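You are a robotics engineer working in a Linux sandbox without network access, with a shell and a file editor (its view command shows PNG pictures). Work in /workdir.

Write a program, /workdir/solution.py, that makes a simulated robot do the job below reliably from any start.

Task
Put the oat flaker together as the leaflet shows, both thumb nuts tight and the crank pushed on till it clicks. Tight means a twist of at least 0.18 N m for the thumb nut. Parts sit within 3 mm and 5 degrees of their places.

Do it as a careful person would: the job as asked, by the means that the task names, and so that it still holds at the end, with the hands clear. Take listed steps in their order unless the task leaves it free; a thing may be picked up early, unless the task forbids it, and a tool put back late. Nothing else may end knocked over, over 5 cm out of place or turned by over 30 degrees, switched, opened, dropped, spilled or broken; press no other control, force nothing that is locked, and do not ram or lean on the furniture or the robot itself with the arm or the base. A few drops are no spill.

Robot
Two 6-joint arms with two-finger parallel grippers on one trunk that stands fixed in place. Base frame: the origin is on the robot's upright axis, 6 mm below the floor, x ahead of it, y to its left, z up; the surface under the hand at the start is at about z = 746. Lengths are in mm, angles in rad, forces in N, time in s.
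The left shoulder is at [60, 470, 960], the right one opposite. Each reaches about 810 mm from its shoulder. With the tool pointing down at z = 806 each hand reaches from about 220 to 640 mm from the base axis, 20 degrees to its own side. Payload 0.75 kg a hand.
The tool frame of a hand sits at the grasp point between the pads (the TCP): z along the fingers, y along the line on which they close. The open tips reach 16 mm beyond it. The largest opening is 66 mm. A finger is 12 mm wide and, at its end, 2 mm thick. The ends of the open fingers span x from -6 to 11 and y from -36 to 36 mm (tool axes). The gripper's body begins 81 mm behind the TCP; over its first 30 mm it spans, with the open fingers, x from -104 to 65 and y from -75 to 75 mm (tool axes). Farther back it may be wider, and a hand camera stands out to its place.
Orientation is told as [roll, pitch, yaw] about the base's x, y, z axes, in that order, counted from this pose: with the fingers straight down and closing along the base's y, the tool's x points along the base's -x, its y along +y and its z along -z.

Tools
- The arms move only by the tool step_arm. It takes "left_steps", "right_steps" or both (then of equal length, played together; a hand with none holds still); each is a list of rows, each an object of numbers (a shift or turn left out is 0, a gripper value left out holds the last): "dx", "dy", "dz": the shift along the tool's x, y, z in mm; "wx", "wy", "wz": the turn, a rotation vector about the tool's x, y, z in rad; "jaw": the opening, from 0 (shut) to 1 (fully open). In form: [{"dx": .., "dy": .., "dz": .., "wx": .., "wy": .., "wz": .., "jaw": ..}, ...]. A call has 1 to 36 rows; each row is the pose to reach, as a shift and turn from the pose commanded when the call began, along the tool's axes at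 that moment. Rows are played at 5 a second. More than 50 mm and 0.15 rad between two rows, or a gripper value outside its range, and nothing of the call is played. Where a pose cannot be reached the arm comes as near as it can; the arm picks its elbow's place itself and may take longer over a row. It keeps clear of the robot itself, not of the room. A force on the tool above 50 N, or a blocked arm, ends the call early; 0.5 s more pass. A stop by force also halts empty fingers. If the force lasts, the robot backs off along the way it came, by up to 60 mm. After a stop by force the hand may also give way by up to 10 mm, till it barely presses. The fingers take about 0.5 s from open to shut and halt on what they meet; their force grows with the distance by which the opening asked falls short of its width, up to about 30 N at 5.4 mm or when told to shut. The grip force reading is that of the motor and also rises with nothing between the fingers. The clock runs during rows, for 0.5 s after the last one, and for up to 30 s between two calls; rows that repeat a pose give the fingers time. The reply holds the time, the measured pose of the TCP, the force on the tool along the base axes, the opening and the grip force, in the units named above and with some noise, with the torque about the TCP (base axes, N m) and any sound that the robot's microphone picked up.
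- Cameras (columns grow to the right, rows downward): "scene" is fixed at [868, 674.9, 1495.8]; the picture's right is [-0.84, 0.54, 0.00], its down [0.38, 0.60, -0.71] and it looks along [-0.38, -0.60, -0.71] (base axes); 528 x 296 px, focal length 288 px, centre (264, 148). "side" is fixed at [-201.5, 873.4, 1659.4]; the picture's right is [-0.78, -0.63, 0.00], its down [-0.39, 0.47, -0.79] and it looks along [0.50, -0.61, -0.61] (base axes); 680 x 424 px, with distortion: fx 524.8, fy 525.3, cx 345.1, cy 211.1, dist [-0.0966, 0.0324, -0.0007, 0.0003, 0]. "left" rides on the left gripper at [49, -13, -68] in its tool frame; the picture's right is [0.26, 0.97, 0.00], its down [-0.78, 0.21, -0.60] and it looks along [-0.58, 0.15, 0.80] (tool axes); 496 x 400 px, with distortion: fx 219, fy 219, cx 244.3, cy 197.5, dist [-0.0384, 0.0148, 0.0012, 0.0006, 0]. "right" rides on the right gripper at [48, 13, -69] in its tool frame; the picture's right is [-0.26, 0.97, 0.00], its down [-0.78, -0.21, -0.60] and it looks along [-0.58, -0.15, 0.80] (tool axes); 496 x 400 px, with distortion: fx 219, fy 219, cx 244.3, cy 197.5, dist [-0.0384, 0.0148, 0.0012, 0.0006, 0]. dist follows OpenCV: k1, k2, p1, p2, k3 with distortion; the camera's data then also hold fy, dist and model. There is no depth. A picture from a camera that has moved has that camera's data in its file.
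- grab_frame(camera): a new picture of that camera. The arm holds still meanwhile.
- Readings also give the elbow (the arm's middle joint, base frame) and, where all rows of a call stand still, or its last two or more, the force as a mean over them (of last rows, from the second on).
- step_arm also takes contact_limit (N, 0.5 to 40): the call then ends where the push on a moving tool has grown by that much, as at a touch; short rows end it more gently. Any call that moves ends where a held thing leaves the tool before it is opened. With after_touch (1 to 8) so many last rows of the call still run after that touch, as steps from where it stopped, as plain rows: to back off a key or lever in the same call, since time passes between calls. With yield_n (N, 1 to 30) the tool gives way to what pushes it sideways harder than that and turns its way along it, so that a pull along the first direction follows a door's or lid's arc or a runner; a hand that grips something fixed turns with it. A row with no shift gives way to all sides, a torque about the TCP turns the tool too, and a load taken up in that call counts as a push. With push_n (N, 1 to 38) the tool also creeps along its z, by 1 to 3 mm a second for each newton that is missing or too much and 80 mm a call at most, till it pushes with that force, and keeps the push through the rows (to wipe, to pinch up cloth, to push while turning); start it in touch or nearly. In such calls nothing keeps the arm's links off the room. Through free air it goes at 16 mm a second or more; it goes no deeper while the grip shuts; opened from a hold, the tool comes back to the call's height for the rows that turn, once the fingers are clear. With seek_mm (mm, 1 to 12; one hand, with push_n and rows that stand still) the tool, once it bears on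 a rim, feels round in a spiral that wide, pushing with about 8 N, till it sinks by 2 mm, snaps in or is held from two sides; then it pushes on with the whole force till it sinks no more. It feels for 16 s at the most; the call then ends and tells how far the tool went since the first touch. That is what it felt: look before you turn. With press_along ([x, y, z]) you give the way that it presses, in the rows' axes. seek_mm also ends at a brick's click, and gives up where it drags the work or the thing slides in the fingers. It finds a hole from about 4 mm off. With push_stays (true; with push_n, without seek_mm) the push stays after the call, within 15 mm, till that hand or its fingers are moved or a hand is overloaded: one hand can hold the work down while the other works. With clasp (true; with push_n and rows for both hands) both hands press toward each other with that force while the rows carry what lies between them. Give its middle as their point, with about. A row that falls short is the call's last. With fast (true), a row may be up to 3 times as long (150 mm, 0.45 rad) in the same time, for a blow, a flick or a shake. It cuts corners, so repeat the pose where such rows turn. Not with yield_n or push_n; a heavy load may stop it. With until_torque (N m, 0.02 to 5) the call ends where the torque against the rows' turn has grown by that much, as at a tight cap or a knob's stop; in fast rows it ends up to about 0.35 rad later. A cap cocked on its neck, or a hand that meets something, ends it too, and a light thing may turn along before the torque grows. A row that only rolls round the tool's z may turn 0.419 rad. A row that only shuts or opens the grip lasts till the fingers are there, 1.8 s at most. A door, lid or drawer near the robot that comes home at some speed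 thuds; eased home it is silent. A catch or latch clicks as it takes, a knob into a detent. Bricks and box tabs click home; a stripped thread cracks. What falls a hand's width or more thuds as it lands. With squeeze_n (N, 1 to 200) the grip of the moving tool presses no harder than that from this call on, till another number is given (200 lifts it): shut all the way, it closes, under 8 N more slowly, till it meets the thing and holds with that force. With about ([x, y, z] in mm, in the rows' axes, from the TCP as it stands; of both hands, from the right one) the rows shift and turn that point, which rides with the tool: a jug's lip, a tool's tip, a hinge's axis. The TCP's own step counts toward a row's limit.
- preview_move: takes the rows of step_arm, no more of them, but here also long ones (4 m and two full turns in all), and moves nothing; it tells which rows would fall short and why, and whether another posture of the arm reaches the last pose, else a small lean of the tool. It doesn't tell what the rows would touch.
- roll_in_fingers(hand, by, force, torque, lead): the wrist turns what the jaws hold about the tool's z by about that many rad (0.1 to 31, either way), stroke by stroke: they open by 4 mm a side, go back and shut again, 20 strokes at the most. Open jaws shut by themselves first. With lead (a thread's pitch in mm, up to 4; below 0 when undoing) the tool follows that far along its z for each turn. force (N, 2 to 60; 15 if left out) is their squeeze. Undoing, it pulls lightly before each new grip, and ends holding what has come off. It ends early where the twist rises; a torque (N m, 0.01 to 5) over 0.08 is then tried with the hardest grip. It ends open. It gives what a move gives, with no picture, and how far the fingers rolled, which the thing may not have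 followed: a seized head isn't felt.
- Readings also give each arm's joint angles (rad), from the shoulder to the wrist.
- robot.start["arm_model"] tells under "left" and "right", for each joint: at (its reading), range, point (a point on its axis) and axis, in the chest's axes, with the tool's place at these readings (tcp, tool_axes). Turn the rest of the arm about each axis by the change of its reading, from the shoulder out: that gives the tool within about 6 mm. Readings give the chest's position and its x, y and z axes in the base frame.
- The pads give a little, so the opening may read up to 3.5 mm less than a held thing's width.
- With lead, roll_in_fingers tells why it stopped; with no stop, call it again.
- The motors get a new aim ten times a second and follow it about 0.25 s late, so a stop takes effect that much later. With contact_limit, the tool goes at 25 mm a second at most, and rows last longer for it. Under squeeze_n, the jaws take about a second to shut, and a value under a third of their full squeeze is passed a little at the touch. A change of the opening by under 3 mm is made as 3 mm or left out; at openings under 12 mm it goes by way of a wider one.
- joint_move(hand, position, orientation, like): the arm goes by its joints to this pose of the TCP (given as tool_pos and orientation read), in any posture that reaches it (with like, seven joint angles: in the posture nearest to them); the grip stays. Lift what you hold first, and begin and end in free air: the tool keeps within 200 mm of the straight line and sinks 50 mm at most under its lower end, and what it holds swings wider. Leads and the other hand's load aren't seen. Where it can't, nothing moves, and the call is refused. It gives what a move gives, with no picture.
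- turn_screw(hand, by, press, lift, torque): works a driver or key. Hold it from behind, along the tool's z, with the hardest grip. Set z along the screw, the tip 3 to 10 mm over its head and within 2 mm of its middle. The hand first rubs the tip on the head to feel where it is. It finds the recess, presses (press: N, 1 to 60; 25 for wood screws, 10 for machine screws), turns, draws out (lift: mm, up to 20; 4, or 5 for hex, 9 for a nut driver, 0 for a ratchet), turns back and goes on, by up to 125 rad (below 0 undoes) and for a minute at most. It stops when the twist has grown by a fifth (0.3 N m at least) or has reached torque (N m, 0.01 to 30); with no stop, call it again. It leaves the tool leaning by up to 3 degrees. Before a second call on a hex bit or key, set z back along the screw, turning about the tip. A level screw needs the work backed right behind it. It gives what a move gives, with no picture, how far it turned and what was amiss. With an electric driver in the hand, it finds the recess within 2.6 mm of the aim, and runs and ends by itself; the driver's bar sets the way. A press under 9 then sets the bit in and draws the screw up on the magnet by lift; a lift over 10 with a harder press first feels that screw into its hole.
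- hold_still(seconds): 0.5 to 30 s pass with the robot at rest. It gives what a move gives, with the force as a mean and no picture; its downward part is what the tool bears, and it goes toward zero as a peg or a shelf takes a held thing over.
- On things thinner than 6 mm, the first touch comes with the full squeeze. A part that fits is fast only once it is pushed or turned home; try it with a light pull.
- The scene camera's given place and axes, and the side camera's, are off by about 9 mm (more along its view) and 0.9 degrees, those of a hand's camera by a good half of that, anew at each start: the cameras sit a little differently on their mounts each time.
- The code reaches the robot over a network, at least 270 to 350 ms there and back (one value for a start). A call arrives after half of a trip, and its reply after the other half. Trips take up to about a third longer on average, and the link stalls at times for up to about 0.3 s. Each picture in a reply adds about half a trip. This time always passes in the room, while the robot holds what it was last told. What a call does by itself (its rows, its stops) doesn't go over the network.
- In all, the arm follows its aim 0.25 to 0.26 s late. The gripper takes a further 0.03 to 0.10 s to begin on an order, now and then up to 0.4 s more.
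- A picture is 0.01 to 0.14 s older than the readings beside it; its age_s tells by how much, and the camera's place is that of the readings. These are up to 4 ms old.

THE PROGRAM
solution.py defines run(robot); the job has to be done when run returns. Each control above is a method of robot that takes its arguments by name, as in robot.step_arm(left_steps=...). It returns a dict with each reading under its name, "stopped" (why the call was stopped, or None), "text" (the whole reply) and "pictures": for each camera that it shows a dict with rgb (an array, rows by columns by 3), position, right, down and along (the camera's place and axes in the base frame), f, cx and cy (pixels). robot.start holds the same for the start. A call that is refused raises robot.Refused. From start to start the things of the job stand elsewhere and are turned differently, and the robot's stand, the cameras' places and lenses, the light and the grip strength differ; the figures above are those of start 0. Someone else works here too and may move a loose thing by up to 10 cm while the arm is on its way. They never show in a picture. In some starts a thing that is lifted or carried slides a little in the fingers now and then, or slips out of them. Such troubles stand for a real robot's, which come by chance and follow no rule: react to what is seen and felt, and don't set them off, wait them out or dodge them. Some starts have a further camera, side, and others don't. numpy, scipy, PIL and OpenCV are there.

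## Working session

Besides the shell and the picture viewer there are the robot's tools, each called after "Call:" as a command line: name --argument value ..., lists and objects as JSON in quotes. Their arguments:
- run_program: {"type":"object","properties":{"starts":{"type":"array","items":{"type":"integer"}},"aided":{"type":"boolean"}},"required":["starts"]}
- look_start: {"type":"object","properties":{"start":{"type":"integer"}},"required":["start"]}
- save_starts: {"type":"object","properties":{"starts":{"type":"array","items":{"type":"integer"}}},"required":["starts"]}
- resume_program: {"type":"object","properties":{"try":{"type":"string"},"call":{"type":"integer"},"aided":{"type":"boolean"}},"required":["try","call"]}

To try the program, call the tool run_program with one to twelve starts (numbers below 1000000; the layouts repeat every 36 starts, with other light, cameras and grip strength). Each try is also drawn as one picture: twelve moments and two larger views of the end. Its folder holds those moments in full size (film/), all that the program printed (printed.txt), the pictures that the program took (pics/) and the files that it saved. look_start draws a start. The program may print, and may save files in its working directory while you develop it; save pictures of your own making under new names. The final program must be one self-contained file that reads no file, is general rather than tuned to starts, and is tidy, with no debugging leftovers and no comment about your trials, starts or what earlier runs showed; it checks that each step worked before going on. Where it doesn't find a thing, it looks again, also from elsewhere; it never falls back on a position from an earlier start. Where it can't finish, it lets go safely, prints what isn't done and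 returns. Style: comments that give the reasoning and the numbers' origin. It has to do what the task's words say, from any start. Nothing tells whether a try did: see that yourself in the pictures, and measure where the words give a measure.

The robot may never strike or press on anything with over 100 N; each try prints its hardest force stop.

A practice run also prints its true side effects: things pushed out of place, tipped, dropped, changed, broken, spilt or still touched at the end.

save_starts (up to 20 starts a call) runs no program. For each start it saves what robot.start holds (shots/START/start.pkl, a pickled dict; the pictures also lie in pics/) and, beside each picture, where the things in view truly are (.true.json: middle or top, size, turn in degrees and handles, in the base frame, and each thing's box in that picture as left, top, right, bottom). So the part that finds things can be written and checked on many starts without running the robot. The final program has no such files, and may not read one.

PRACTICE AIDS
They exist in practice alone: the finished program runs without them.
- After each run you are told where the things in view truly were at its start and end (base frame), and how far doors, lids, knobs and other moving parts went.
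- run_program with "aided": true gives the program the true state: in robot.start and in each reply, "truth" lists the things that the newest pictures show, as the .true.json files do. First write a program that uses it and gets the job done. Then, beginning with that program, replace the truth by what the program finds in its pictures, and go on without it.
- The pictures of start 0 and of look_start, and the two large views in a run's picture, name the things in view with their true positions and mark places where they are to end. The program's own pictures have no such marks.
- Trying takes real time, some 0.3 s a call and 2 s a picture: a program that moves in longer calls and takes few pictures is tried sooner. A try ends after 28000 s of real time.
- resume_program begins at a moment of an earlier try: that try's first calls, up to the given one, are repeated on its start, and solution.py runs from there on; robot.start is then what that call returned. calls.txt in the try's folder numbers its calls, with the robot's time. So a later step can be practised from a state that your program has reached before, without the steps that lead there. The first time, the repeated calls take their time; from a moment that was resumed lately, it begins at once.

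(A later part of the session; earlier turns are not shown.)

```bash
cd /workdir && cat src/h_room.py src/i_arm.py
```

```text
# ---------------------------------------------------------------- keeping clear

# Seen from the flaker's base, which stands square to the table: the table top, the wall some
# 590 mm to the right, and the leaflet, whose foot is 150 to 200 mm behind and which leans back.
FURNITURE = (Shape().box((-900, 900), (-900, 1200), (-200, -BASE_HIGH))
             .box((-900, 900), (-900, -555), (-200, 900))
             .solid([(x, y, z) for y in (-305, 280) for x, z in ((158, -24), (265, 270), (500, 270), (500, -24))])
             .done(500))
PARKED = {hand: pose((340, 376 * SIDE[hand], 1070), FINGERS_DOWN) for hand in HANDS}
LIMB = 38.0  # the radius of forearm and elbow


def apart(a, poses, size, b, T, other_size, cap):
    """How far shape a, in each of the poses, stays from shape b at T; at most `cap`."""
    result = np.full(len(poses), float(cap))
    near = (np.linalg.norm(carry(poses, a.middle[None] * size)[:, 0] - carry(T, b.middle * other_size), axis=1)
            < a.radius * size + b.radius * other_size + cap)
    if near.any():
        within = inv(T) @ poses[near]
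        result[near] = b.nearest(carry(within, a.bones * size) / other_size, cap)
        if b not in (FURNITURE, DECK):
            result[near] = np.minimum(result[near], a.nearest(carry(inv(within), b.bones * other_size) / size, cap))
    return result


def forearm(hand, tools):
    """Points from the wrist to the elbow, for each tool pose."""
    q = joints_for(hand, tools)
    out = UPPER_ARM[0] * np.cos(q[:, 1]) + UPPER_ARM[2] * np.sin(q[:, 1])
    up = UPPER_ARM[2] * np.cos(q[:, 1]) - UPPER_ARM[0] * np.sin(q[:, 1])
    elbow = SHOULDER[hand] + np.c_[out * np.cos(q[:, 0]), out * np.sin(q[:, 0]), up]
    wrist = tools[:, :3, 3] - HAND * tools[:, :3, 2]
    return wrist[:, None] + np.linspace(0, 1, 9)[:, None] * (elbow - wrist)[:, None]


def strain(hand, tools, slack=False):
    """How awkward each tool pose is for that arm: 0 is easy, and infinity out of the question."""
    q = joints_for(hand, tools)
    room = np.minimum(q - LOWEST, HIGHEST - q)
    # At 0.2 rad the elbow is straight and at 0 the wrist is; near there small moves take large turns.
    # An upper arm that leans back puts the elbow out toward the wall.
    least = np.stack([q[..., 2] - .46, q[..., 4] - .17, room[..., 3:].min(-1) - .1, q[..., 1] + .4,
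                      2 * room[..., 1] - .13], -1)
    cost = (np.clip(1 - least / [.45, .35, .3, .3, .3], 0, None) ** 2 * [2, 1.5, 1, 1, 1]).sum(-1) + .1 * q[..., 3] ** 2
    return np.where((least > -.06 * slack).all(-1), cost, np.inf)


class Room:
    """Tells how much room a hand and its load have."""

    def __init__(self, belief):
        self.belief = belief
        self.frame = None  # where the base stood at first
        self.unseen = 170.0  # while parts are sought, all up to this height over the table counts as taken

    @property
    def table(self):
        return self.frame[2, 3] - BASE_HIGH * self.belief.size

    @staticmethod
    def hand_shapes(opening):
        """Each with its pose in the tool frame and a margin: the palm's shape is known less well."""
        return [(FINGER, finger_pose(sign, opening), 0) for sign in (1, -1)] + [(PALM, np.eye(4), 4)]

    def things(self, but=()):
        """Each thing that stands in the room, as shape, pose and size."""
        found = [(b.shape, b.T, self.belief.size) for b in self.belief.bodies if b not in but and not b.hand]
        if self.frame is not None:
            found.append((FURNITURE, shifted(self.frame, BASE_HIGH * (1 - self.belief.size) * Z), 1))
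        return found + [(DECK, np.eye(4), 1)]

    def beside(self, tools, opening, things, cap):
        """The least gap between the gripper and these things, for each tool pose."""
        return np.min([np.full(len(tools), float(cap))] + [
            apart(shape, tools @ T, 1, *thing, cap + margin) - margin
            for shape, T, margin in self.hand_shapes(opening) for thing in things], 0)

    def clearance(self, hand, tools, opening, load=None, but=(), cap=20, alone=False):
        """The least gap about the whole arm and its load, for each tool pose; alone: with the other arm parked."""
        belief, tools, things = self.belief, np.reshape(tools, (-1, 4, 4)), self.things(but)
        there = PARKED[OTHER[hand]] if alone else belief.tool(OTHER[hand])
        # the other hand's place is less sure than that of the things, and it sways
        neighbours = [(shape, there @ T, 1) for shape, T, _ in self.hand_shapes(belief.jaws[OTHER[hand]])]
        gaps = [self.beside(tools, opening, things, cap), self.beside(tools, opening, neighbours, cap + 12) - 12]
        if load:
            gaps += [apart(load.shape, tools @ load.T, belief.size, *thing, cap) for thing in things + neighbours]
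        own, others = forearm(hand, tools), forearm(OTHER[hand], there[None])[0]
        palms = carry(tools, PALM.bones[::5])
        for a, b, thick in ((own, others, 2 * LIMB), (palms, others, LIMB), (own, carry(there, PALM.bones[::5]), LIMB)):
            gaps.append(np.linalg.norm(a[:, :, None] - b, axis=-1).min((1, 2)) - thick - 20)
        gaps += [shape.nearest(carry(inv(T), own) / size, LIMB + cap) - LIMB for shape, T, size in things]
        if self.unseen and self.frame is not None:
            lowest = np.minimum(palms[..., 2].min(1), carry(tools, [(0, 36, 16), (0, -36, 16)])[..., 2].min(1))
            gaps.append(lowest - self.table - self.unseen)
        return np.nan_to_num(np.min(gaps, 0), nan=-99)

    def free(self, shape, T, but=(), cap=20):
        """The gap about a part at T, lifted a little off what it stands on."""
        return min(apart(shape, shifted(T, 3 * Z)[None], self.belief.size, *thing, cap)[0]
                   for thing in self.things(but) if thing[0] is not FURNITURE)


# ---------------------------------------------------------------- moving and looking

class Arm:
    """One arm with its camera.  It is told true poses and works out what to command.

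    Rows count from the commanded pose, so that is tracked in `aim`, as joint angles.  A joint
    rests off its aim by its sag under weight, and trails it by its friction, which grows with
    the load; both are made up for, and what is left is learnt for each way of turning.
    """

    SAG = np.array([0, 2.85, 3.3, 8, 5, 0]) / 1000  # rad for each N m
    DRAG = np.array([4.2, 3, 1.5, 3.5, 2, 8]) / 1000
    DRAG_PER_TORQUE = np.array([0, 1.5, 2.2, 5, 5, 0]) / 1000
    TRUST = np.array([.5, .6, .5, .2, .2, .15])  # the wrist's joints stop at random within 4 mrad

    def __init__(self, robot, belief, room, hand):
        self.robot, self.belief, self.room, self.hand = robot, belief, room, hand
        self.aim, self.sure, self.learnt = None, False, np.zeros((2, 6))
        self.opening = 66.0  # as asked for; the belief has it as read

    @property
    def tool(self):
        return self.belief.tool(self.hand)

    @property
    def load(self):
        return self.belief.held(self.hand)

    @property
    def width(self):
        return self.belief.jaws[self.hand]

    @property
    def joints(self):
        q = self.belief.q[self.hand]
        return q + self.belief.error(self.hand, q)

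    def note(self, reply):
        for hand, sign in zip(HANDS, (-1, 1)):
            angles = np.array(reply[hand + "_joint angles"])
            self.belief.moved(hand, np.delete(angles, 2) * [sign, 1, 1, sign, 1, sign])
            self.belief.jaws[hand] = reply[hand + "_gripper_width"]
        return reply

    def jump(self, q):
        """Goes to these joint readings with a joint move, after which the commanded pose is known exactly."""
        T, sign = tool_at(self.hand, q), -1 if self.hand == "left" else 1
        reply = self.robot.joint_move(
            hand=self.hand, position=T[:3, 3].tolist(), like=np.insert(q * [sign, 1, 1, sign, 1, sign], 2, 0).tolist(),
            orientation=Rotation.from_matrix(T[:3, :3] @ FINGERS_DOWN).as_euler("xyz").tolist())
        self.aim, self.sure = q.copy(), True
        self.note(reply)

    def aims_for(self, path):
        """The aims that take the joints along a path of true angles, and the way each turns last."""
        hand, before, aims = self.hand, self.belief.q[self.hand], []
        for i, true in enumerate(path):
            q = true - self.belief.error(hand, true)
            torque = self.belief.torques(hand, true)
            drag = self.DRAG + self.DRAG_PER_TORQUE * np.abs(torque)
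            low, high = -self.SAG * torque - drag + self.learnt[0], -self.SAG * torque + drag + self.learnt[1]
            if i == 0:
                way = np.clip(2 * (self.aim - before - low) / np.maximum(high - low, .002) - 1, -1, 1)
            way = np.clip(way + (q - before) / .0015, -1, 1)
            aims.append(q + low + (high - low) * (way + 1) / 2)
            before = q
        return aims, way

    def send(self, aims, **options):
        """Plays aims as rows; steps that are too long for a row are split."""
        poses, before = [], self.aim
        for aim in aims:
            step = gap(tool_at(self.hand, aim), tool_at(self.hand, before))
            parts = max(1, math.ceil(np.linalg.norm(step[:3]) / 47), math.ceil(np.linalg.norm(step[3:]) / .14))
            poses += [before + (aim - before) * (i + 1) / parts for i in range(parts)]
            before = aim
        for first in range(0, len(poses), 36):
            back = inv(tool_at(self.hand, self.aim))
            steps = [gap(back @ tool_at(self.hand, q), np.eye(4)) for q in poses[first:first + 36]]
            rows = [dict(zip(("dx", "dy", "dz", "wx", "wy", "wz"), s.tolist()), jaw=self.opening / 66) for s in steps]
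            reply = self.note(self.robot.step_arm(**{self.hand + "_steps": rows}, **options))
            self.aim = poses[first:first + 36][-1]
            if reply["stopped"] or "out of reach" in reply["text"]:
                self.aim, self.sure = self.belief.q[self.hand].copy(), False
                raise Stopped(f"the {self.hand} arm stopped: {reply['stopped'] or 'out of reach'}")
        return reply

    def follow(self, path, speed, free=True, rest=0, **options):
        """Goes along true joint angles at about `speed` mm a row, easing in and out."""
        path = np.array([self.joints] + list(path))
        tools = [tool_at(self.hand, q) for q in path]
        steps = np.array([gap(b, a) for a, b in zip(tools, tools[1:])])
        rows = np.maximum.reduce([np.linalg.norm(steps[:, :3], axis=1) / speed,
                                  np.linalg.norm(steps[:, 3:], axis=1) / np.minimum(.13, speed / 150),
                                  np.abs(np.diff(path, axis=0)).max(1) / .2]) + 1e-6
        along = np.r_[0, np.cumsum(rows)]
        count = math.ceil(along[-1] + min(2, along[-1]))
        pace = np.minimum(np.minimum(np.arange(count) + 1, count - np.arange(count)) / 3, 1)
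        marks = np.cumsum(pace) / pace.sum() * along[-1]
        aims, way = self.aims_for(np.stack([np.interp(marks, along, column) for column in path.T], 1))
        self.send(aims + aims[-1:] * rest, **options)
        if free and not self.sure:
            self.aim = self.aim + np.clip(self.joints - path[-1], -.05, .05) * .8
        elif free:
            miss = np.clip(path[-1] - self.joints, -.008, .008) * self.TRUST
            self.learnt = np.clip(self.learnt + miss * np.array([way < -.9, way > .9]), -.02, .02)

    def path_through(self, poses):
        """Joint angles for poses that lie close together, or None where the arm can't follow them."""
        path = joints_for(self.hand, poses)
        fine = (path > LOWEST + [0, 0, .33, .02, 0, .02]).all() and (path < HIGHEST - .02).all()
        return path if fine and np.abs(np.diff(path, axis=0)).max() < .5 else None

    def slide(self, T, speed=12, free=True, rest=0, **options):
        """Goes straight to a true pose."""
        d = gap(T, self.tool)
        count = 2 + int(np.linalg.norm(d[:3]) / 12 + np.linalg.norm(d[3:]) / .08)
        path = self.path_through([nudge(self.tool, d * t) for t in np.linspace(0, 1, count)])
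        if path is None:
            raise NoWay(f"the {self.hand} arm can't go straight there")
        self.follow(path[1:], speed, free, rest, **options)

    def approach(self, T, tolerance, across=0 * Z):
        """Slides to a pose in free air, and again while it is further off than that, the way `across` aside."""
        for _ in range(3):
            self.slide(T, 6, rest=1)
            miss = gap(T, self.tool)
            if self.load:
                miss = gap(T @ self.load.T, self.tool @ self.load.T)
            if np.linalg.norm(miss[:3] - .7 * (miss[:3] @ across) * across) < tolerance:
                return

    def ascent(self, T, height):
        """The way up from T, drawn in toward the shoulder where the arm would be too near its full length."""
        poses, wrist = [], T[:3, 3] - HAND * T[:3, 2] - SHOULDER[self.hand]
        for h in np.linspace(0, height, 2 + int(height / 12)):
            level_reach = math.sqrt(max(max(600 ** 2, wrist @ wrist) - (wrist[2] + h) ** 2, 1))
            poses.append(shifted(T, h * Z - unit(wrist * [1, 1, 0]) * max(0, np.hypot(*wrist[:2]) - level_reach)))
        return self.path_through(poses)

    def gaps(self, path, cap=20):
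        opening = max(self.width, self.opening)
        return self.room.clearance(self.hand, [tool_at(self.hand, q) for q in path], opening, self.load, cap=cap)

    def route(self, T):
        """The lowest way up, across and down to T that keeps 20 mm clear, or else the clearest; and its gaps."""
        start, ways = self.tool, []
        ends = self.gaps([self.joints, joints_for(self.hand, T)])
        higher = max(start[2, 3], T[2, 3])
        # things may have been moved since they were seen, so an empty hand crosses above them all
        far = self.room.frame is not None and not self.load and np.linalg.norm(gap(T, start)[:2]) > 80
        least = self.room.table + 175 if far else -np.inf
        for lift, top in [(0, least), (30, least)] + [(30, max(higher + h, least)) for h in (0, 40, 90, 150, 220)]:
            up, down = (self.ascent(E, max(lift, top - E[2, 3])) for E in (start, T))
            if up is None or down is None:
                continue
            count = 2 + int(np.abs((up[-1] - down[-1]) * [650, 600, 500, 200, 220, 120]).sum() / 25)
            path = np.r_[up[1:], np.linspace(up[-1], down[-1], count)[1:-1], down[::-1]]
            # near its ends the way need be no clearer than the ends are
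            places, gaps = np.array([tool_at(self.hand, q)[:3, 3] for q in path]), self.gaps(path)
            away = np.linalg.norm(places[:, None] - [start[:3, 3], T[:3, 3]], axis=2)
            spare = (gaps - np.minimum((ends - 1 + .15 * away).min(1), 20)).min()
            if spare >= 0:
                return path, gaps
            if (gaps > np.minimum((np.minimum(ends, 3) - 1.5 + .02 * away).min(1), 6)).all():
                ways.append((spare, path, gaps))
        if not ways:
            raise NoWay(f"the {self.hand} arm finds no clear way")
        return max(ways, key=lambda way: way[0])[1:]

    def travel(self, T):
        """The arm trails its aim and so cuts corners; it goes the slower the less room there is."""
        path, gaps = self.route(T)
        self.follow(path, np.interp(gaps, (3, 20), (6, 28 if self.load else 42)), rest=1)
        if not self.sure and self.gaps([self.joints], 30)[0] >= 30:
            self.jump(self.aim)

    def grip(self, opening, **options):
        """Sets the opening and waits for the fingers."""
        self.opening = float(np.clip(opening, 0, 66))
        self.send([self.aim] * 3, **options)

    def look(self):
        pic = Picture(self.robot.grab_frame(camera=self.hand)["pictures"][self.hand])
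        # the picture's own pose is the finest reading of the joints
        q = joints_for(self.hand, pic.told @ inv(MOUNT[self.hand]))
        if np.abs(q - self.belief.q[self.hand]).max() < .02:
            self.belief.moved(self.hand, q)
        return pic

    def facing(self, point, R, distance, above=25 * DEG):
        """The tool pose with axes R whose camera has the point `above` its axis, clear of the fingers."""
        ray = MOUNT[self.hand][:3, :3] @ [0, -math.sin(above), math.cos(above)]
        return pose(point - R @ (MOUNT[self.hand][:3, 3] + distance * ray), R)

    def heading(self, point):
        return math.atan2(*(point - SHOULDER[self.hand])[1::-1])

    def view(self, point, distance, turn=0.0, tilt=None, roll=0.0):
        """Goes where the camera sees the point, as nearly as may be from the side and distance asked."""
        options, self.opening = [], self.opening if self.load else 66.0
        for swing, lean, far in itertools.product((0, -.3, .3, -.6, .6, -1, 1), np.arange(-20, 71, 15) * DEG,
                                                  (1, 1.15, 1.35, 1.6, 2, 2.5)):
            T = self.facing(point, leaning(self.heading(point) + turn + swing, lean, roll), distance * far)
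            options.append((abs(swing) + 1.5 * abs(lean - (tilt or 0)) + 3 * (far - 1), T))
        costs = np.array([c for c, _ in options]) + .5 * strain(self.hand, [T for _, T in options])
        for i in np.argsort(costs)[:80]:
            if np.isfinite(costs[i]) and self.gaps([joints_for(self.hand, options[i][1])], 25)[0] >= 25:
                with contextlib.suppress(NoWay):
                    return self.travel(options[i][1])
        raise NoWay(f"the {self.hand} camera finds no place to look from")

    def park(self):
        if np.linalg.norm(gap(self.tool, PARKED[self.hand])[:3]) > 50:
            self.travel(PARKED[self.hand])
```

```bash
cd /workdir && cat src/k_plan.py src/l_steps.py src/m_fit.py src/z_run.py
```

```text
# ---------------------------------------------------------------- choosing a grip

PAD = np.array([3.2, 0, 11])  # the middle of what grips, in the tool frame: the fingers touch near their tips
LIFT = 45  # clears the pegs and holders on the trays
# Where a part may be pinched: the point between the pads, the line on which they close, the
# width there, and what it costs beside the best place.
PINCHES = {
    "side": [((0, 0, 76), Y, 18, 0)], "nut": [((0, 0, 12), X, 25, 0), ((0, 0, 15), X, 25, 2)],
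    "block": [((0, 0, 11), Y, 18, 0), ((0, 0, 15), Y, 18, 1), ((29, 0, 14), Y, 18, 4)],
    "clamp": [((0, 0, 10), Y, 18, 0), ((0, 0, 13), Y, 18, 1.5), ((24, 0, 11), Y, 18, 4)],
    "plate": [((0, y, 8.5), X, 53.8, y / 70) for y in (0, 30, 55)] + [((21.9, 0, 8.5), X, 10.8, 2.5)],
    "cup": [((0, 0, 44), X, 55, 0), ((26, 0, 44), X, 3, .8)], "brush": [((0, 0, 66), X, 15, 0)],
    "long roller": [((0, -1, 0), X, 34, 0)], "short roller": [((0, 0, 0), X, 34, 0)],
    "hopper": [((46, 0, 76), X, 2.7, 0)], "lid": [((0, 0, 31), X, 24, 0)],
    "crank": [((0, -10, 0), rot(a * DEG * Y) @ Z, 21.6, 0) for a in (-30, -15, 0, 15, 30)],
}


def grips_for(kind, size):
    """All ways of holding a kind of part: the tool's pose in the part's frame, the width and the cost."""
    found, part = [], (SHAPES[kind], np.eye(4), size)
    for point, axis, width, cost in PINCHES[kind]:
        first = Y if kind == "crank" else -Z
        # the wall of a hollow can only be reached from above its rim
        wall = width < 12
        leans = np.arange(-45, 46, 7.5) if wall else np.arange(-180, 180, 7.5)
        for lean, sign in itertools.product(leans * DEG, (1, -1)):
            z = rot(lean * axis) @ first
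            R = np.c_[np.cross(sign * axis, z), sign * axis, z]
            G = pose(np.multiply(point, size) - R @ PAD, R)
            shapes = Room.hand_shapes(width * size + 6)[2 * wall:]
            if all(apart(shape, (G @ T)[None], 1, *part, 5)[0] > margin + .5 for shape, T, margin in shapes):
                found.append((G, width * size, cost))
    return found


def withdrawn(tools, distance):
    """Tool poses drawn back and up, in the plane between the fingers."""
    y, z = tools[..., :3, 1], tools[..., :3, 2]
    back = tools.copy()
    back[..., :3, 3] += distance * unit(Z - y[..., 2:] * y - z)
    return back


class Stop:
    """A place where a part is taken up or set down, with the cost of each grip there for each hand.

    `poses` are the part's equivalent poses, `lift` is its straight way out and `spare` how much
    wider than the part the fingers open.  Room is checked only for grips that a plan would use.
    """

    def __init__(self, planner, poses, lift, spare, tolls=0.0):
        self.planner, self.poses, self.lift, self.spare = planner, poses, lift, spare
        self.tools = poses[None] @ planner.grips[:, None]
        down = -self.tools[..., 2, 2]
        fit = down > .25
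        self.costs = np.full((2,) + down.shape, np.inf)
        self.checked = np.zeros(self.costs.shape, bool)
        for cost, hand in zip(self.costs, HANDS):
            # upright is steadiest
            cost[fit] = strain(hand, self.way(self.tools[fit]), planner.slack).max(0) + 1.5 * (1 - down[fit])
            cost += planner.tolls[:, None] / 2 + tolls

    def way(self, tools):
        lifts = [np.pad(t * self.lift[:, None], ((0, 1), (3, 0))) for t in (0, .5, 1)]
        return np.array([tools + lift for lift in lifts] + [withdrawn(tools, 25), withdrawn(tools, 55)])

    def check(self, side, grip):
        """Adds the cost of tight room to that grip's best poses; says if there was any left to check."""
        costs, checked, planner = self.costs[side, grip], self.checked[side, grip], self.planner
        if checked[costs.argmin()] or costs.min() == np.inf:
            return False
        some = [i for i in np.argsort(costs) if np.isfinite(costs[i]) and not checked[i]][:6]
        tools = self.way(self.tools[grip, some]).reshape(-1, 4, 4)
        opening = min(66, planner.widths[grip] + self.spare)
        any_gap = planner.room.clearance(HANDS[side], tools, opening, but=[planner.body], cap=3, alone=True)
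        loose_gap = planner.room.beside(tools, opening, planner.neighbours, 12)
        any_gap, loose_gap = (g.reshape(-1, len(some)).min(0) for g in (any_gap, loose_gap))
        tight = .25 * (3 - any_gap) ** 1.5 + 2.5 * (1 - loose_gap / 12) ** 2
        costs[some] += np.where(any_gap > -.5 - 2 * planner.slack, tight, np.inf)
        checked[some] = True
        return True


class Planner:
    """Finds the hand and grip that take a part to its seat, if need be by way of spots on the table.

    For a part that is held there is only the grip it has, and the limits are taken less strictly.
    """

    REGRIP = 3.0  # the cost of setting a part down and taking it anew

    def __init__(self, scout, body):
        self.scout, self.room, self.body, self.size = scout, scout.room, body, scout.belief.size
        self.slack = bool(body.hand)
        grips = [(inv(body.T), scout.belief.jaws[body.hand], 0)] if body.hand else grips_for(body.kind, self.size)
        self.grips, self.widths, self.tolls = (np.array(column) for column in zip(*grips))
        self.neighbours = [(b.shape, b.T, self.size) for b in scout.loose if b is not body]

    def stop_at(self, T, skews=(0,)):
        poses = np.array([turned(nudge(T, np.r_[0, 0, 0, a * DEG * Z]), *SYMMETRY[self.body.kind]) for a in skews])
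        return Stop(self, poses.reshape(-1, 4, 4), LIFT * Z, 10, np.repeat(np.abs(skews) / 8, poses.shape[1]))

    def seat(self, step):
        return Stop(self, *step.ends(self.scout), 4)

    def spots(self):
        """Free places on the table before the base, where both arms reach, and on the trays."""
        body, scout, found = self.body, self.scout, []
        ways = [way for way in rests(body.kind, self.size, True) if np.abs(way[0][2, :3]).max() > .99]
        fallen = np.abs(scout.belief.where(body)[2, :3] - ways[0][0][2, :3]).max() > .75
        points = carry(self.room.frame, [(-140, y, 0) for y in (0, 50, -50, 100, -100)]
                       + [(x, y, 0) for x in (-120, -40, 40) for y in (240, -240)])
        points[:, 2] = scout.floor_under(points)
        for point, (rest, yaws) in itertools.product(points, ways if fallen else ways[:1]):
            for yaw in np.arange(0, yaws[-1] + .01, 30 * DEG):
                T = level(point, yaw) @ rest
                if self.room.free(body.shape, T, [body] + scout.trays) > 12 and self.room.free(body.shape, T, [body]) > 1:
                    found.append(self.stop_at(T))
        return found

    @classmethod
    def cheapest(cls, start, spots, goal):
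        """The cost and the legs (from, to, hand's number, grip) of the best way, as far as costs are known."""
        holding, ways = start.costs.min(2), []
        there = np.array([spot.costs.min(2) for spot in spots])
        came, best = [], (np.inf, [])
        for _ in range(4 if spots else 1):
            total = holding + goal.costs.min(2)
            if total.min() < best[0]:
                grip, to, legs = np.unravel_index(total.argmin(), total.shape), goal, []
                for taken_at, put_with in zip(came[::-1], ways[::-1]):
                    legs.insert(0, (spots[taken_at[grip]], to, *grip))
                    to, grip = legs[0][0], np.unravel_index(put_with[taken_at[grip]], total.shape)
                best = total.min(), [(start, to, *grip)] + legs
            if spots:
                put = (holding + there).reshape(len(spots), -1)
                taken = there + put.min(1)[:, None, None] + cls.REGRIP
                ways.append(put.argmin(1))
                came.append(taken.argmin(0))
                holding = taken.min(0)
        return best

    def first_leg(self, step):
        """The first move on the cheapest way of a part that lies in the room."""
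        # closing fingers turn a light bar square to themselves
        skews = (0, 8, -8, 16, -16, 24, -24) if self.body.kind in ("block", "clamp") else (0,)
        start, goal, spots = self.stop_at(self.body.T, skews), self.seat(step), []
        while True:
            cost, legs = self.cheapest(start, spots, goal)
            if any(stop.check(side, grip) for *ends, side, grip in legs for stop in ends):
                continue
            if cost > self.REGRIP + .5 and not spots and (spots := self.spots()):
                continue
            if not legs:
                return None
            _, to, side, grip = legs[0]
            return Leg(cost, self.body, HANDS[side], start.tools[grip, start.costs[side, grip].argmin()],
                       self.grips[grip], self.widths[grip], None if to is goal else to.poses[0])

    def best_pose(self, stops):
        """The easiest pose at any of these stops for the part that is held; None if there is none."""
        side = HANDS.index(self.body.hand)
        while stops:
            stop = min(stops, key=lambda s: s.costs[side, 0].min())
            if not stop.check(side, 0):
                costs = stop.costs[side, 0]
                return stop.poses[costs.argmin()] if costs.min() < np.inf else None
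        return None


# `tool` is where the hand takes the part, `grip` how it then holds it, and `spot` None if it goes to its seat.
Leg = collections.namedtuple("Leg", "cost body hand tool grip width spot")

# ---------------------------------------------------------------- the leaflet

GROOVE, RECESS = 5.0, 5.0
BLOCK_Z = SADDLE - GROOVE
AXLE_Z, CLAMP_Z = BLOCK_Z + SEAT_FLOOR + SHAFT, BLOCK_Z + BLOCK_HIGH
PLATE_Z = CLAMP_Z + CLAMP_HIGH
NUT_Z = PLATE_Z + PLATE_HIGH
HOPPER_Z = NUT_Z - 16


class Step:
    """A part's seat on the base.  It comes in against `way`, and meets its guide `mouth` before the seat.

    `drop` is how far before the seat it may be let go, where the fingers have no room to go on.
    """

    def __init__(self, kind, seat, mouth, drop=0.0, way=Z):
        self.kind, self.seat, self.mouth, self.drop, self.way = kind, np.array(seat, float), mouth, drop, way
        self.name = kind if KIT[kind][1] == 1 else ("left " if seat[1] > 0 else "right ") + kind
        self.body, self.done = None, False

    def place(self, scout):
        return scout.base.T @ pose(self.seat * scout.belief.size)

    def ends(self, scout):
        """The poses in which the part may be let go, and its straight way out from there."""
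        way = scout.base.T[:3, :3] @ self.way
        symmetry = (Y, 0) if self.kind == "crank" else SYMMETRY[self.kind]
        return turned(shifted(self.place(scout), way * self.drop), *symmetry), way * (self.mouth * scout.belief.size + 12)


def leaflet():
    def pair(kind, z, drop=0.0):
        return [Step(kind, (0, y, z), ROD_TOP - z, drop) for y in (ROD_Y, -ROD_Y)]

    # The two rollers are one step; with the rear one in first, the hand can lean away from it.
    return ([Step("cup", (0, 0, -RECESS), RECESS)] + pair("side", -GROOVE) + pair("block", BLOCK_Z)
            + [Step("short roller", (SEAT_X, 0, AXLE_Z), 10, 2), Step("long roller", (-SEAT_X, 0, AXLE_Z), 10, 2)]
            + pair("clamp", CLAMP_Z, 3) + [Step("plate", (0, 0, PLATE_Z), ROD_TOP - PLATE_Z)] + pair("nut", NUT_Z)
            + [Step("hopper", (0, 0, HOPPER_Z), 16), Step("lid", (0, 0, HOPPER_Z + 78), 8),
               Step("crank", (-SEAT_X, -73, AXLE_Z), 18.4, way=-Y), Step("brush", SOCKET, 21.7)])


# ---------------------------------------------------------------- handling the parts

class Guide:
    """The straight way of a held part into its seat.  Heights count from the seat, along that way."""

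    # where to try next, when a part bears on a rim: shifts across the way, and a turn about it
    TRIES = [(0, 0, 0), (0, 0, 0), (0, .9, .012), (0, -.9, -.012), (0, 0, 0), (1.2, 0, .02), (-1.2, 0, -.02),
             (0, 1.5, -.01), (0, -1.5, .01), (1.5, 1.5, 0), (-1.5, -1.5, 0), (1.5, -1.5, .03), (-1.5, 1.5, -.03)]

    def __init__(self, fitter, arm, step, seat):
        self.fitter, self.scout, self.arm, self.step, self.body = fitter, fitter.scout, arm, step, arm.load
        self.seat = shifted(inv(self.scout.base.T) @ seat, -step.drop * step.way)
        self.mouth = step.mouth * arm.belief.size

    def tool(self, height, u=0.0, v=0.0, turn=0.0):
        way = self.step.way
        offset = np.r_[height * way + u * X + v * np.cross(way, X), turn * way]
        return self.scout.base.T @ nudge(self.seat, offset) @ inv(self.body.T)

    @property
    def reached(self):
        return (inv(self.scout.base.T) @ self.arm.belief.where(self.body) - self.seat)[:3, 3] @ self.step.way

    def push(self, height, *offset):
        self.arm.belief.jolt(self.scout.flaker, (1, 1, .1, .001, .001, .01))
        speed = 2 if self.reached - height < 15 else 4
        self.arm.slide(self.tool(height, *offset), speed, free=False, rest=1, contact_limit=22)

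    def enter(self, rim, *observers):
        """Gets the part past a rim.  The arm is soft, so a part that bears on the rim just stays behind its aim."""
        depth = min(10, rim - self.step.drop + 2)
        for attempt, offset in enumerate(self.TRIES):
            if not any(offset):
                self.arm.approach(self.tool(rim + 6), 3)
                self.fitter.check_load(self.arm, *observers)
            self.arm.approach(self.tool(rim + 3, *offset), 1, across=self.step.way)
            self.push(rim - depth, *offset)
            LOG('ENTRY', self.step.name, attempt, 'depth %.1f of %.1f' % (rim - self.reached, depth))
            if self.reached < rim - .45 * depth:
                return
        raise Trouble(f"the {self.step.name} doesn't find its way in")


class Fitter:
    """Takes parts up, sets them down and fits them."""

    def __init__(self, scout):
        self.scout, self.belief, self.room, self.arms = scout, scout.belief, scout.room, scout.arms

    def opening_for(self, arm, tool, body, width, spares):
        """The opening that leaves most room on both faces of the fingers, on their way to or from `tool`."""
        way = [withdrawn(tool, back) for back in (0, 10, 25)]
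        gaps = [min(spare / 2, self.room.clearance(arm.hand, way, min(66, width + spare), but=[body], alone=True).min())
                for spare in spares]
        return min(66, width + spares[np.argmax(gaps)])

    def take(self, leg):
        arm, body, scout = self.arms[leg.hand], leg.body, self.scout
        wanted = inv(body.T) @ leg.tool
        self.arms[OTHER[leg.hand]].park()
        arm.opening = self.opening_for(arm, leg.tool, body, leg.width, (7, 10, 14, 18, 24, 30))
        arm.travel(withdrawn(leg.tool, 55))
        for back in (22, 0):
            scout.review(arm, scout.glance(arm))
            if scout.lost_at is not None:
                raise Trouble("things are not where they were")
            arm.approach(withdrawn(body.T @ wanted, back), 2 + back / 10)
        arm.grip(0)
        if not -4.5 < arm.width - leg.width < 6:
            missed = arm.width
            self.let_go(arm, body)
            raise Trouble(f"the fingers closed to {missed:.0f} mm on the {body.kind}")
        # the fingers square the part up to themselves, but leave it as it was within their plane
        offset = gap(inv(body.T @ wanted) @ arm.tool, np.eye(4)) * [1, 0, 1, 0, 1, 0]
        body.T, body.hand, body.fitted = inv(leg.grip @ nudge(np.eye(4), offset)), arm.hand, False
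        self.belief.open(body, (1, .8, 1, .03, .04, .04))
        arm.slide(shifted(arm.tool, LIFT * Z), 7, free=False)
        self.check_load(arm)
        return arm

    def check_load(self, arm, *observers):
        """Measures how the part sits in the fingers, in which it may have slid."""
        body, seen = arm.load, []
        self.belief.loosen(body, (1, .2, 1, .01, .03, .01))
        for viewer in (arm,) + observers:
            pic = self.scout.glance(viewer)
            seen.append(self.scout.refresh(viewer, pic, body)
                        or viewer is arm and self.scout.refresh(viewer, pic, body, (4, 4, 4, .15, .15, .15)))
        if not any(seen):
            raise Trouble(f"the {body.kind} is not to be seen in the fingers")

    def let_go(self, arm, body):
        arm.grip(self.opening_for(arm, arm.tool, body, arm.width + 2, (4, 7, 10, 14)))
        if body.hand:
            self.belief.hand_over(body, None, (1, 1, 2, .03, .03, .03))
        arm.slide(withdrawn(arm.tool, 55), 6, free=False)

    def set_down(self, arm, spot=None):
        """Stands the part that is held on the spot or, if the grip doesn't allow that, on any free one."""
        body, planner = arm.load, Planner(self.scout, arm.load)
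        T = planner.best_pose([] if spot is None else [planner.stop_at(spot)])
        T = planner.best_pose(planner.spots()) if T is None else T
        if T is None:
            raise NoWay(f"there is no place to set the {body.kind} down")
        self.arms[OTHER[arm.hand]].park()
        arm.travel(shifted(T, 35 * Z) @ inv(body.T))
        self.check_load(arm)
        arm.approach(shifted(T, 5 * Z) @ inv(body.T), 2)
        arm.slide(shifted(T, -2 * Z) @ inv(body.T), 3, free=False)
        self.let_go(arm, body)
        self.scout.review(arm, self.scout.glance(arm))

    def insert(self, arm, step, seat):
        """Lines the part up over its guide with both cameras, and takes it down to its seat."""
        guide, other = Guide(self, arm, step, seat), self.arms[OTHER[arm.hand]]
        other.park()
        arm.travel(guide.tool(guide.mouth + 12))
        self.scout.watch(other, self.belief.where(arm.load)[:3, 3])
        guide.enter(guide.mouth, other)
        other.park()
        if step.kind == "side":
            guide.push(GROOVE + 6)
            guide.enter(GROOVE)
        if guide.mouth > 8 and step.kind != "side":
            guide.push(step.drop - 2 * (not step.drop))
        LOG('SEAT', step.name, 'height %.1f' % guide.reached)
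        self.let_go(arm, arm.load)

    def verify(self, arm, step, body):
        pic = self.scout.glance(arm)
        seen = self.scout.refresh(arm, pic, body) or self.scout.refresh(arm, pic, body, (3, 3, 5, .05, .05, .05))
        offsets = [gap(body.T, T) for T in turned(step.place(self.scout), *SYMMETRY[step.kind])]
        offset = min(offsets, key=lambda d: np.linalg.norm(d[3:]))
        LOG('VERIFY', step.name, seen, offset[:3], offset[3:] / DEG)
        body.fitted = step.done = True


# ---------------------------------------------------------------- the job

class Job:
    def __init__(self, robot):
        self.belief = Belief()
        self.room = Room(self.belief)
        self.arms = {hand: Arm(robot, self.belief, self.room, hand) for hand in HANDS}
        self.scout = Scout(self.belief, self.room, self.arms)
        self.fitter, self.steps = Fitter(self.scout), leaflet()
        self.arms["left"].note(robot.start)

    def prepare(self):
        for hand, arm in self.arms.items():
            arm.jump(joints_for(hand, PARKED[hand]))
        self.scout.find_base()
        for hand in ("right", "left"):
            self.arms[OTHER[hand]].park()
            self.scout.calibrate(self.arms[hand])
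            self.scout.survey(hand, [kind for kind in KIT if KIT[kind][0] == hand])

    def attempt(self, step):
        """Takes a part of the step's kind one leg on: to its seat, or to a spot from which it can be taken better."""
        scout, fitter = self.scout, self.fitter
        if scout.lost_at is not None or not any(body.kind == step.kind for body in scout.loose):
            scout.find_again()
        legs = [Planner(scout, body).first_leg(step) for body in scout.loose if body.kind == step.kind]
        if not any(legs):
            raise NoWay(f"no grip takes a {step.kind} to its place" if legs else f"no {step.kind} is to be seen")
        leg = min(filter(None, legs), key=lambda leg: leg.cost)
        arm = fitter.take(leg)
        planner = Planner(scout, leg.body)
        seat = planner.best_pose([planner.seat(step)] * (leg.spot is None))
        if seat is None:
            fitter.set_down(arm, leg.spot)
        else:
            fitter.insert(arm, step, seat)
            fitter.verify(arm, step, leg.body)

    def work(self):
        for step in self.steps:
            for _ in range(5):
                if not step.done:
                    try:
                        self.attempt(step)
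                    except Trouble as trouble:
                        LOG('TROUBLE', trouble)
                        if self.scout.lost_at is None:
                            raise


def run(robot):
    job = Job(robot)
    job.prepare()
    job.work()
```

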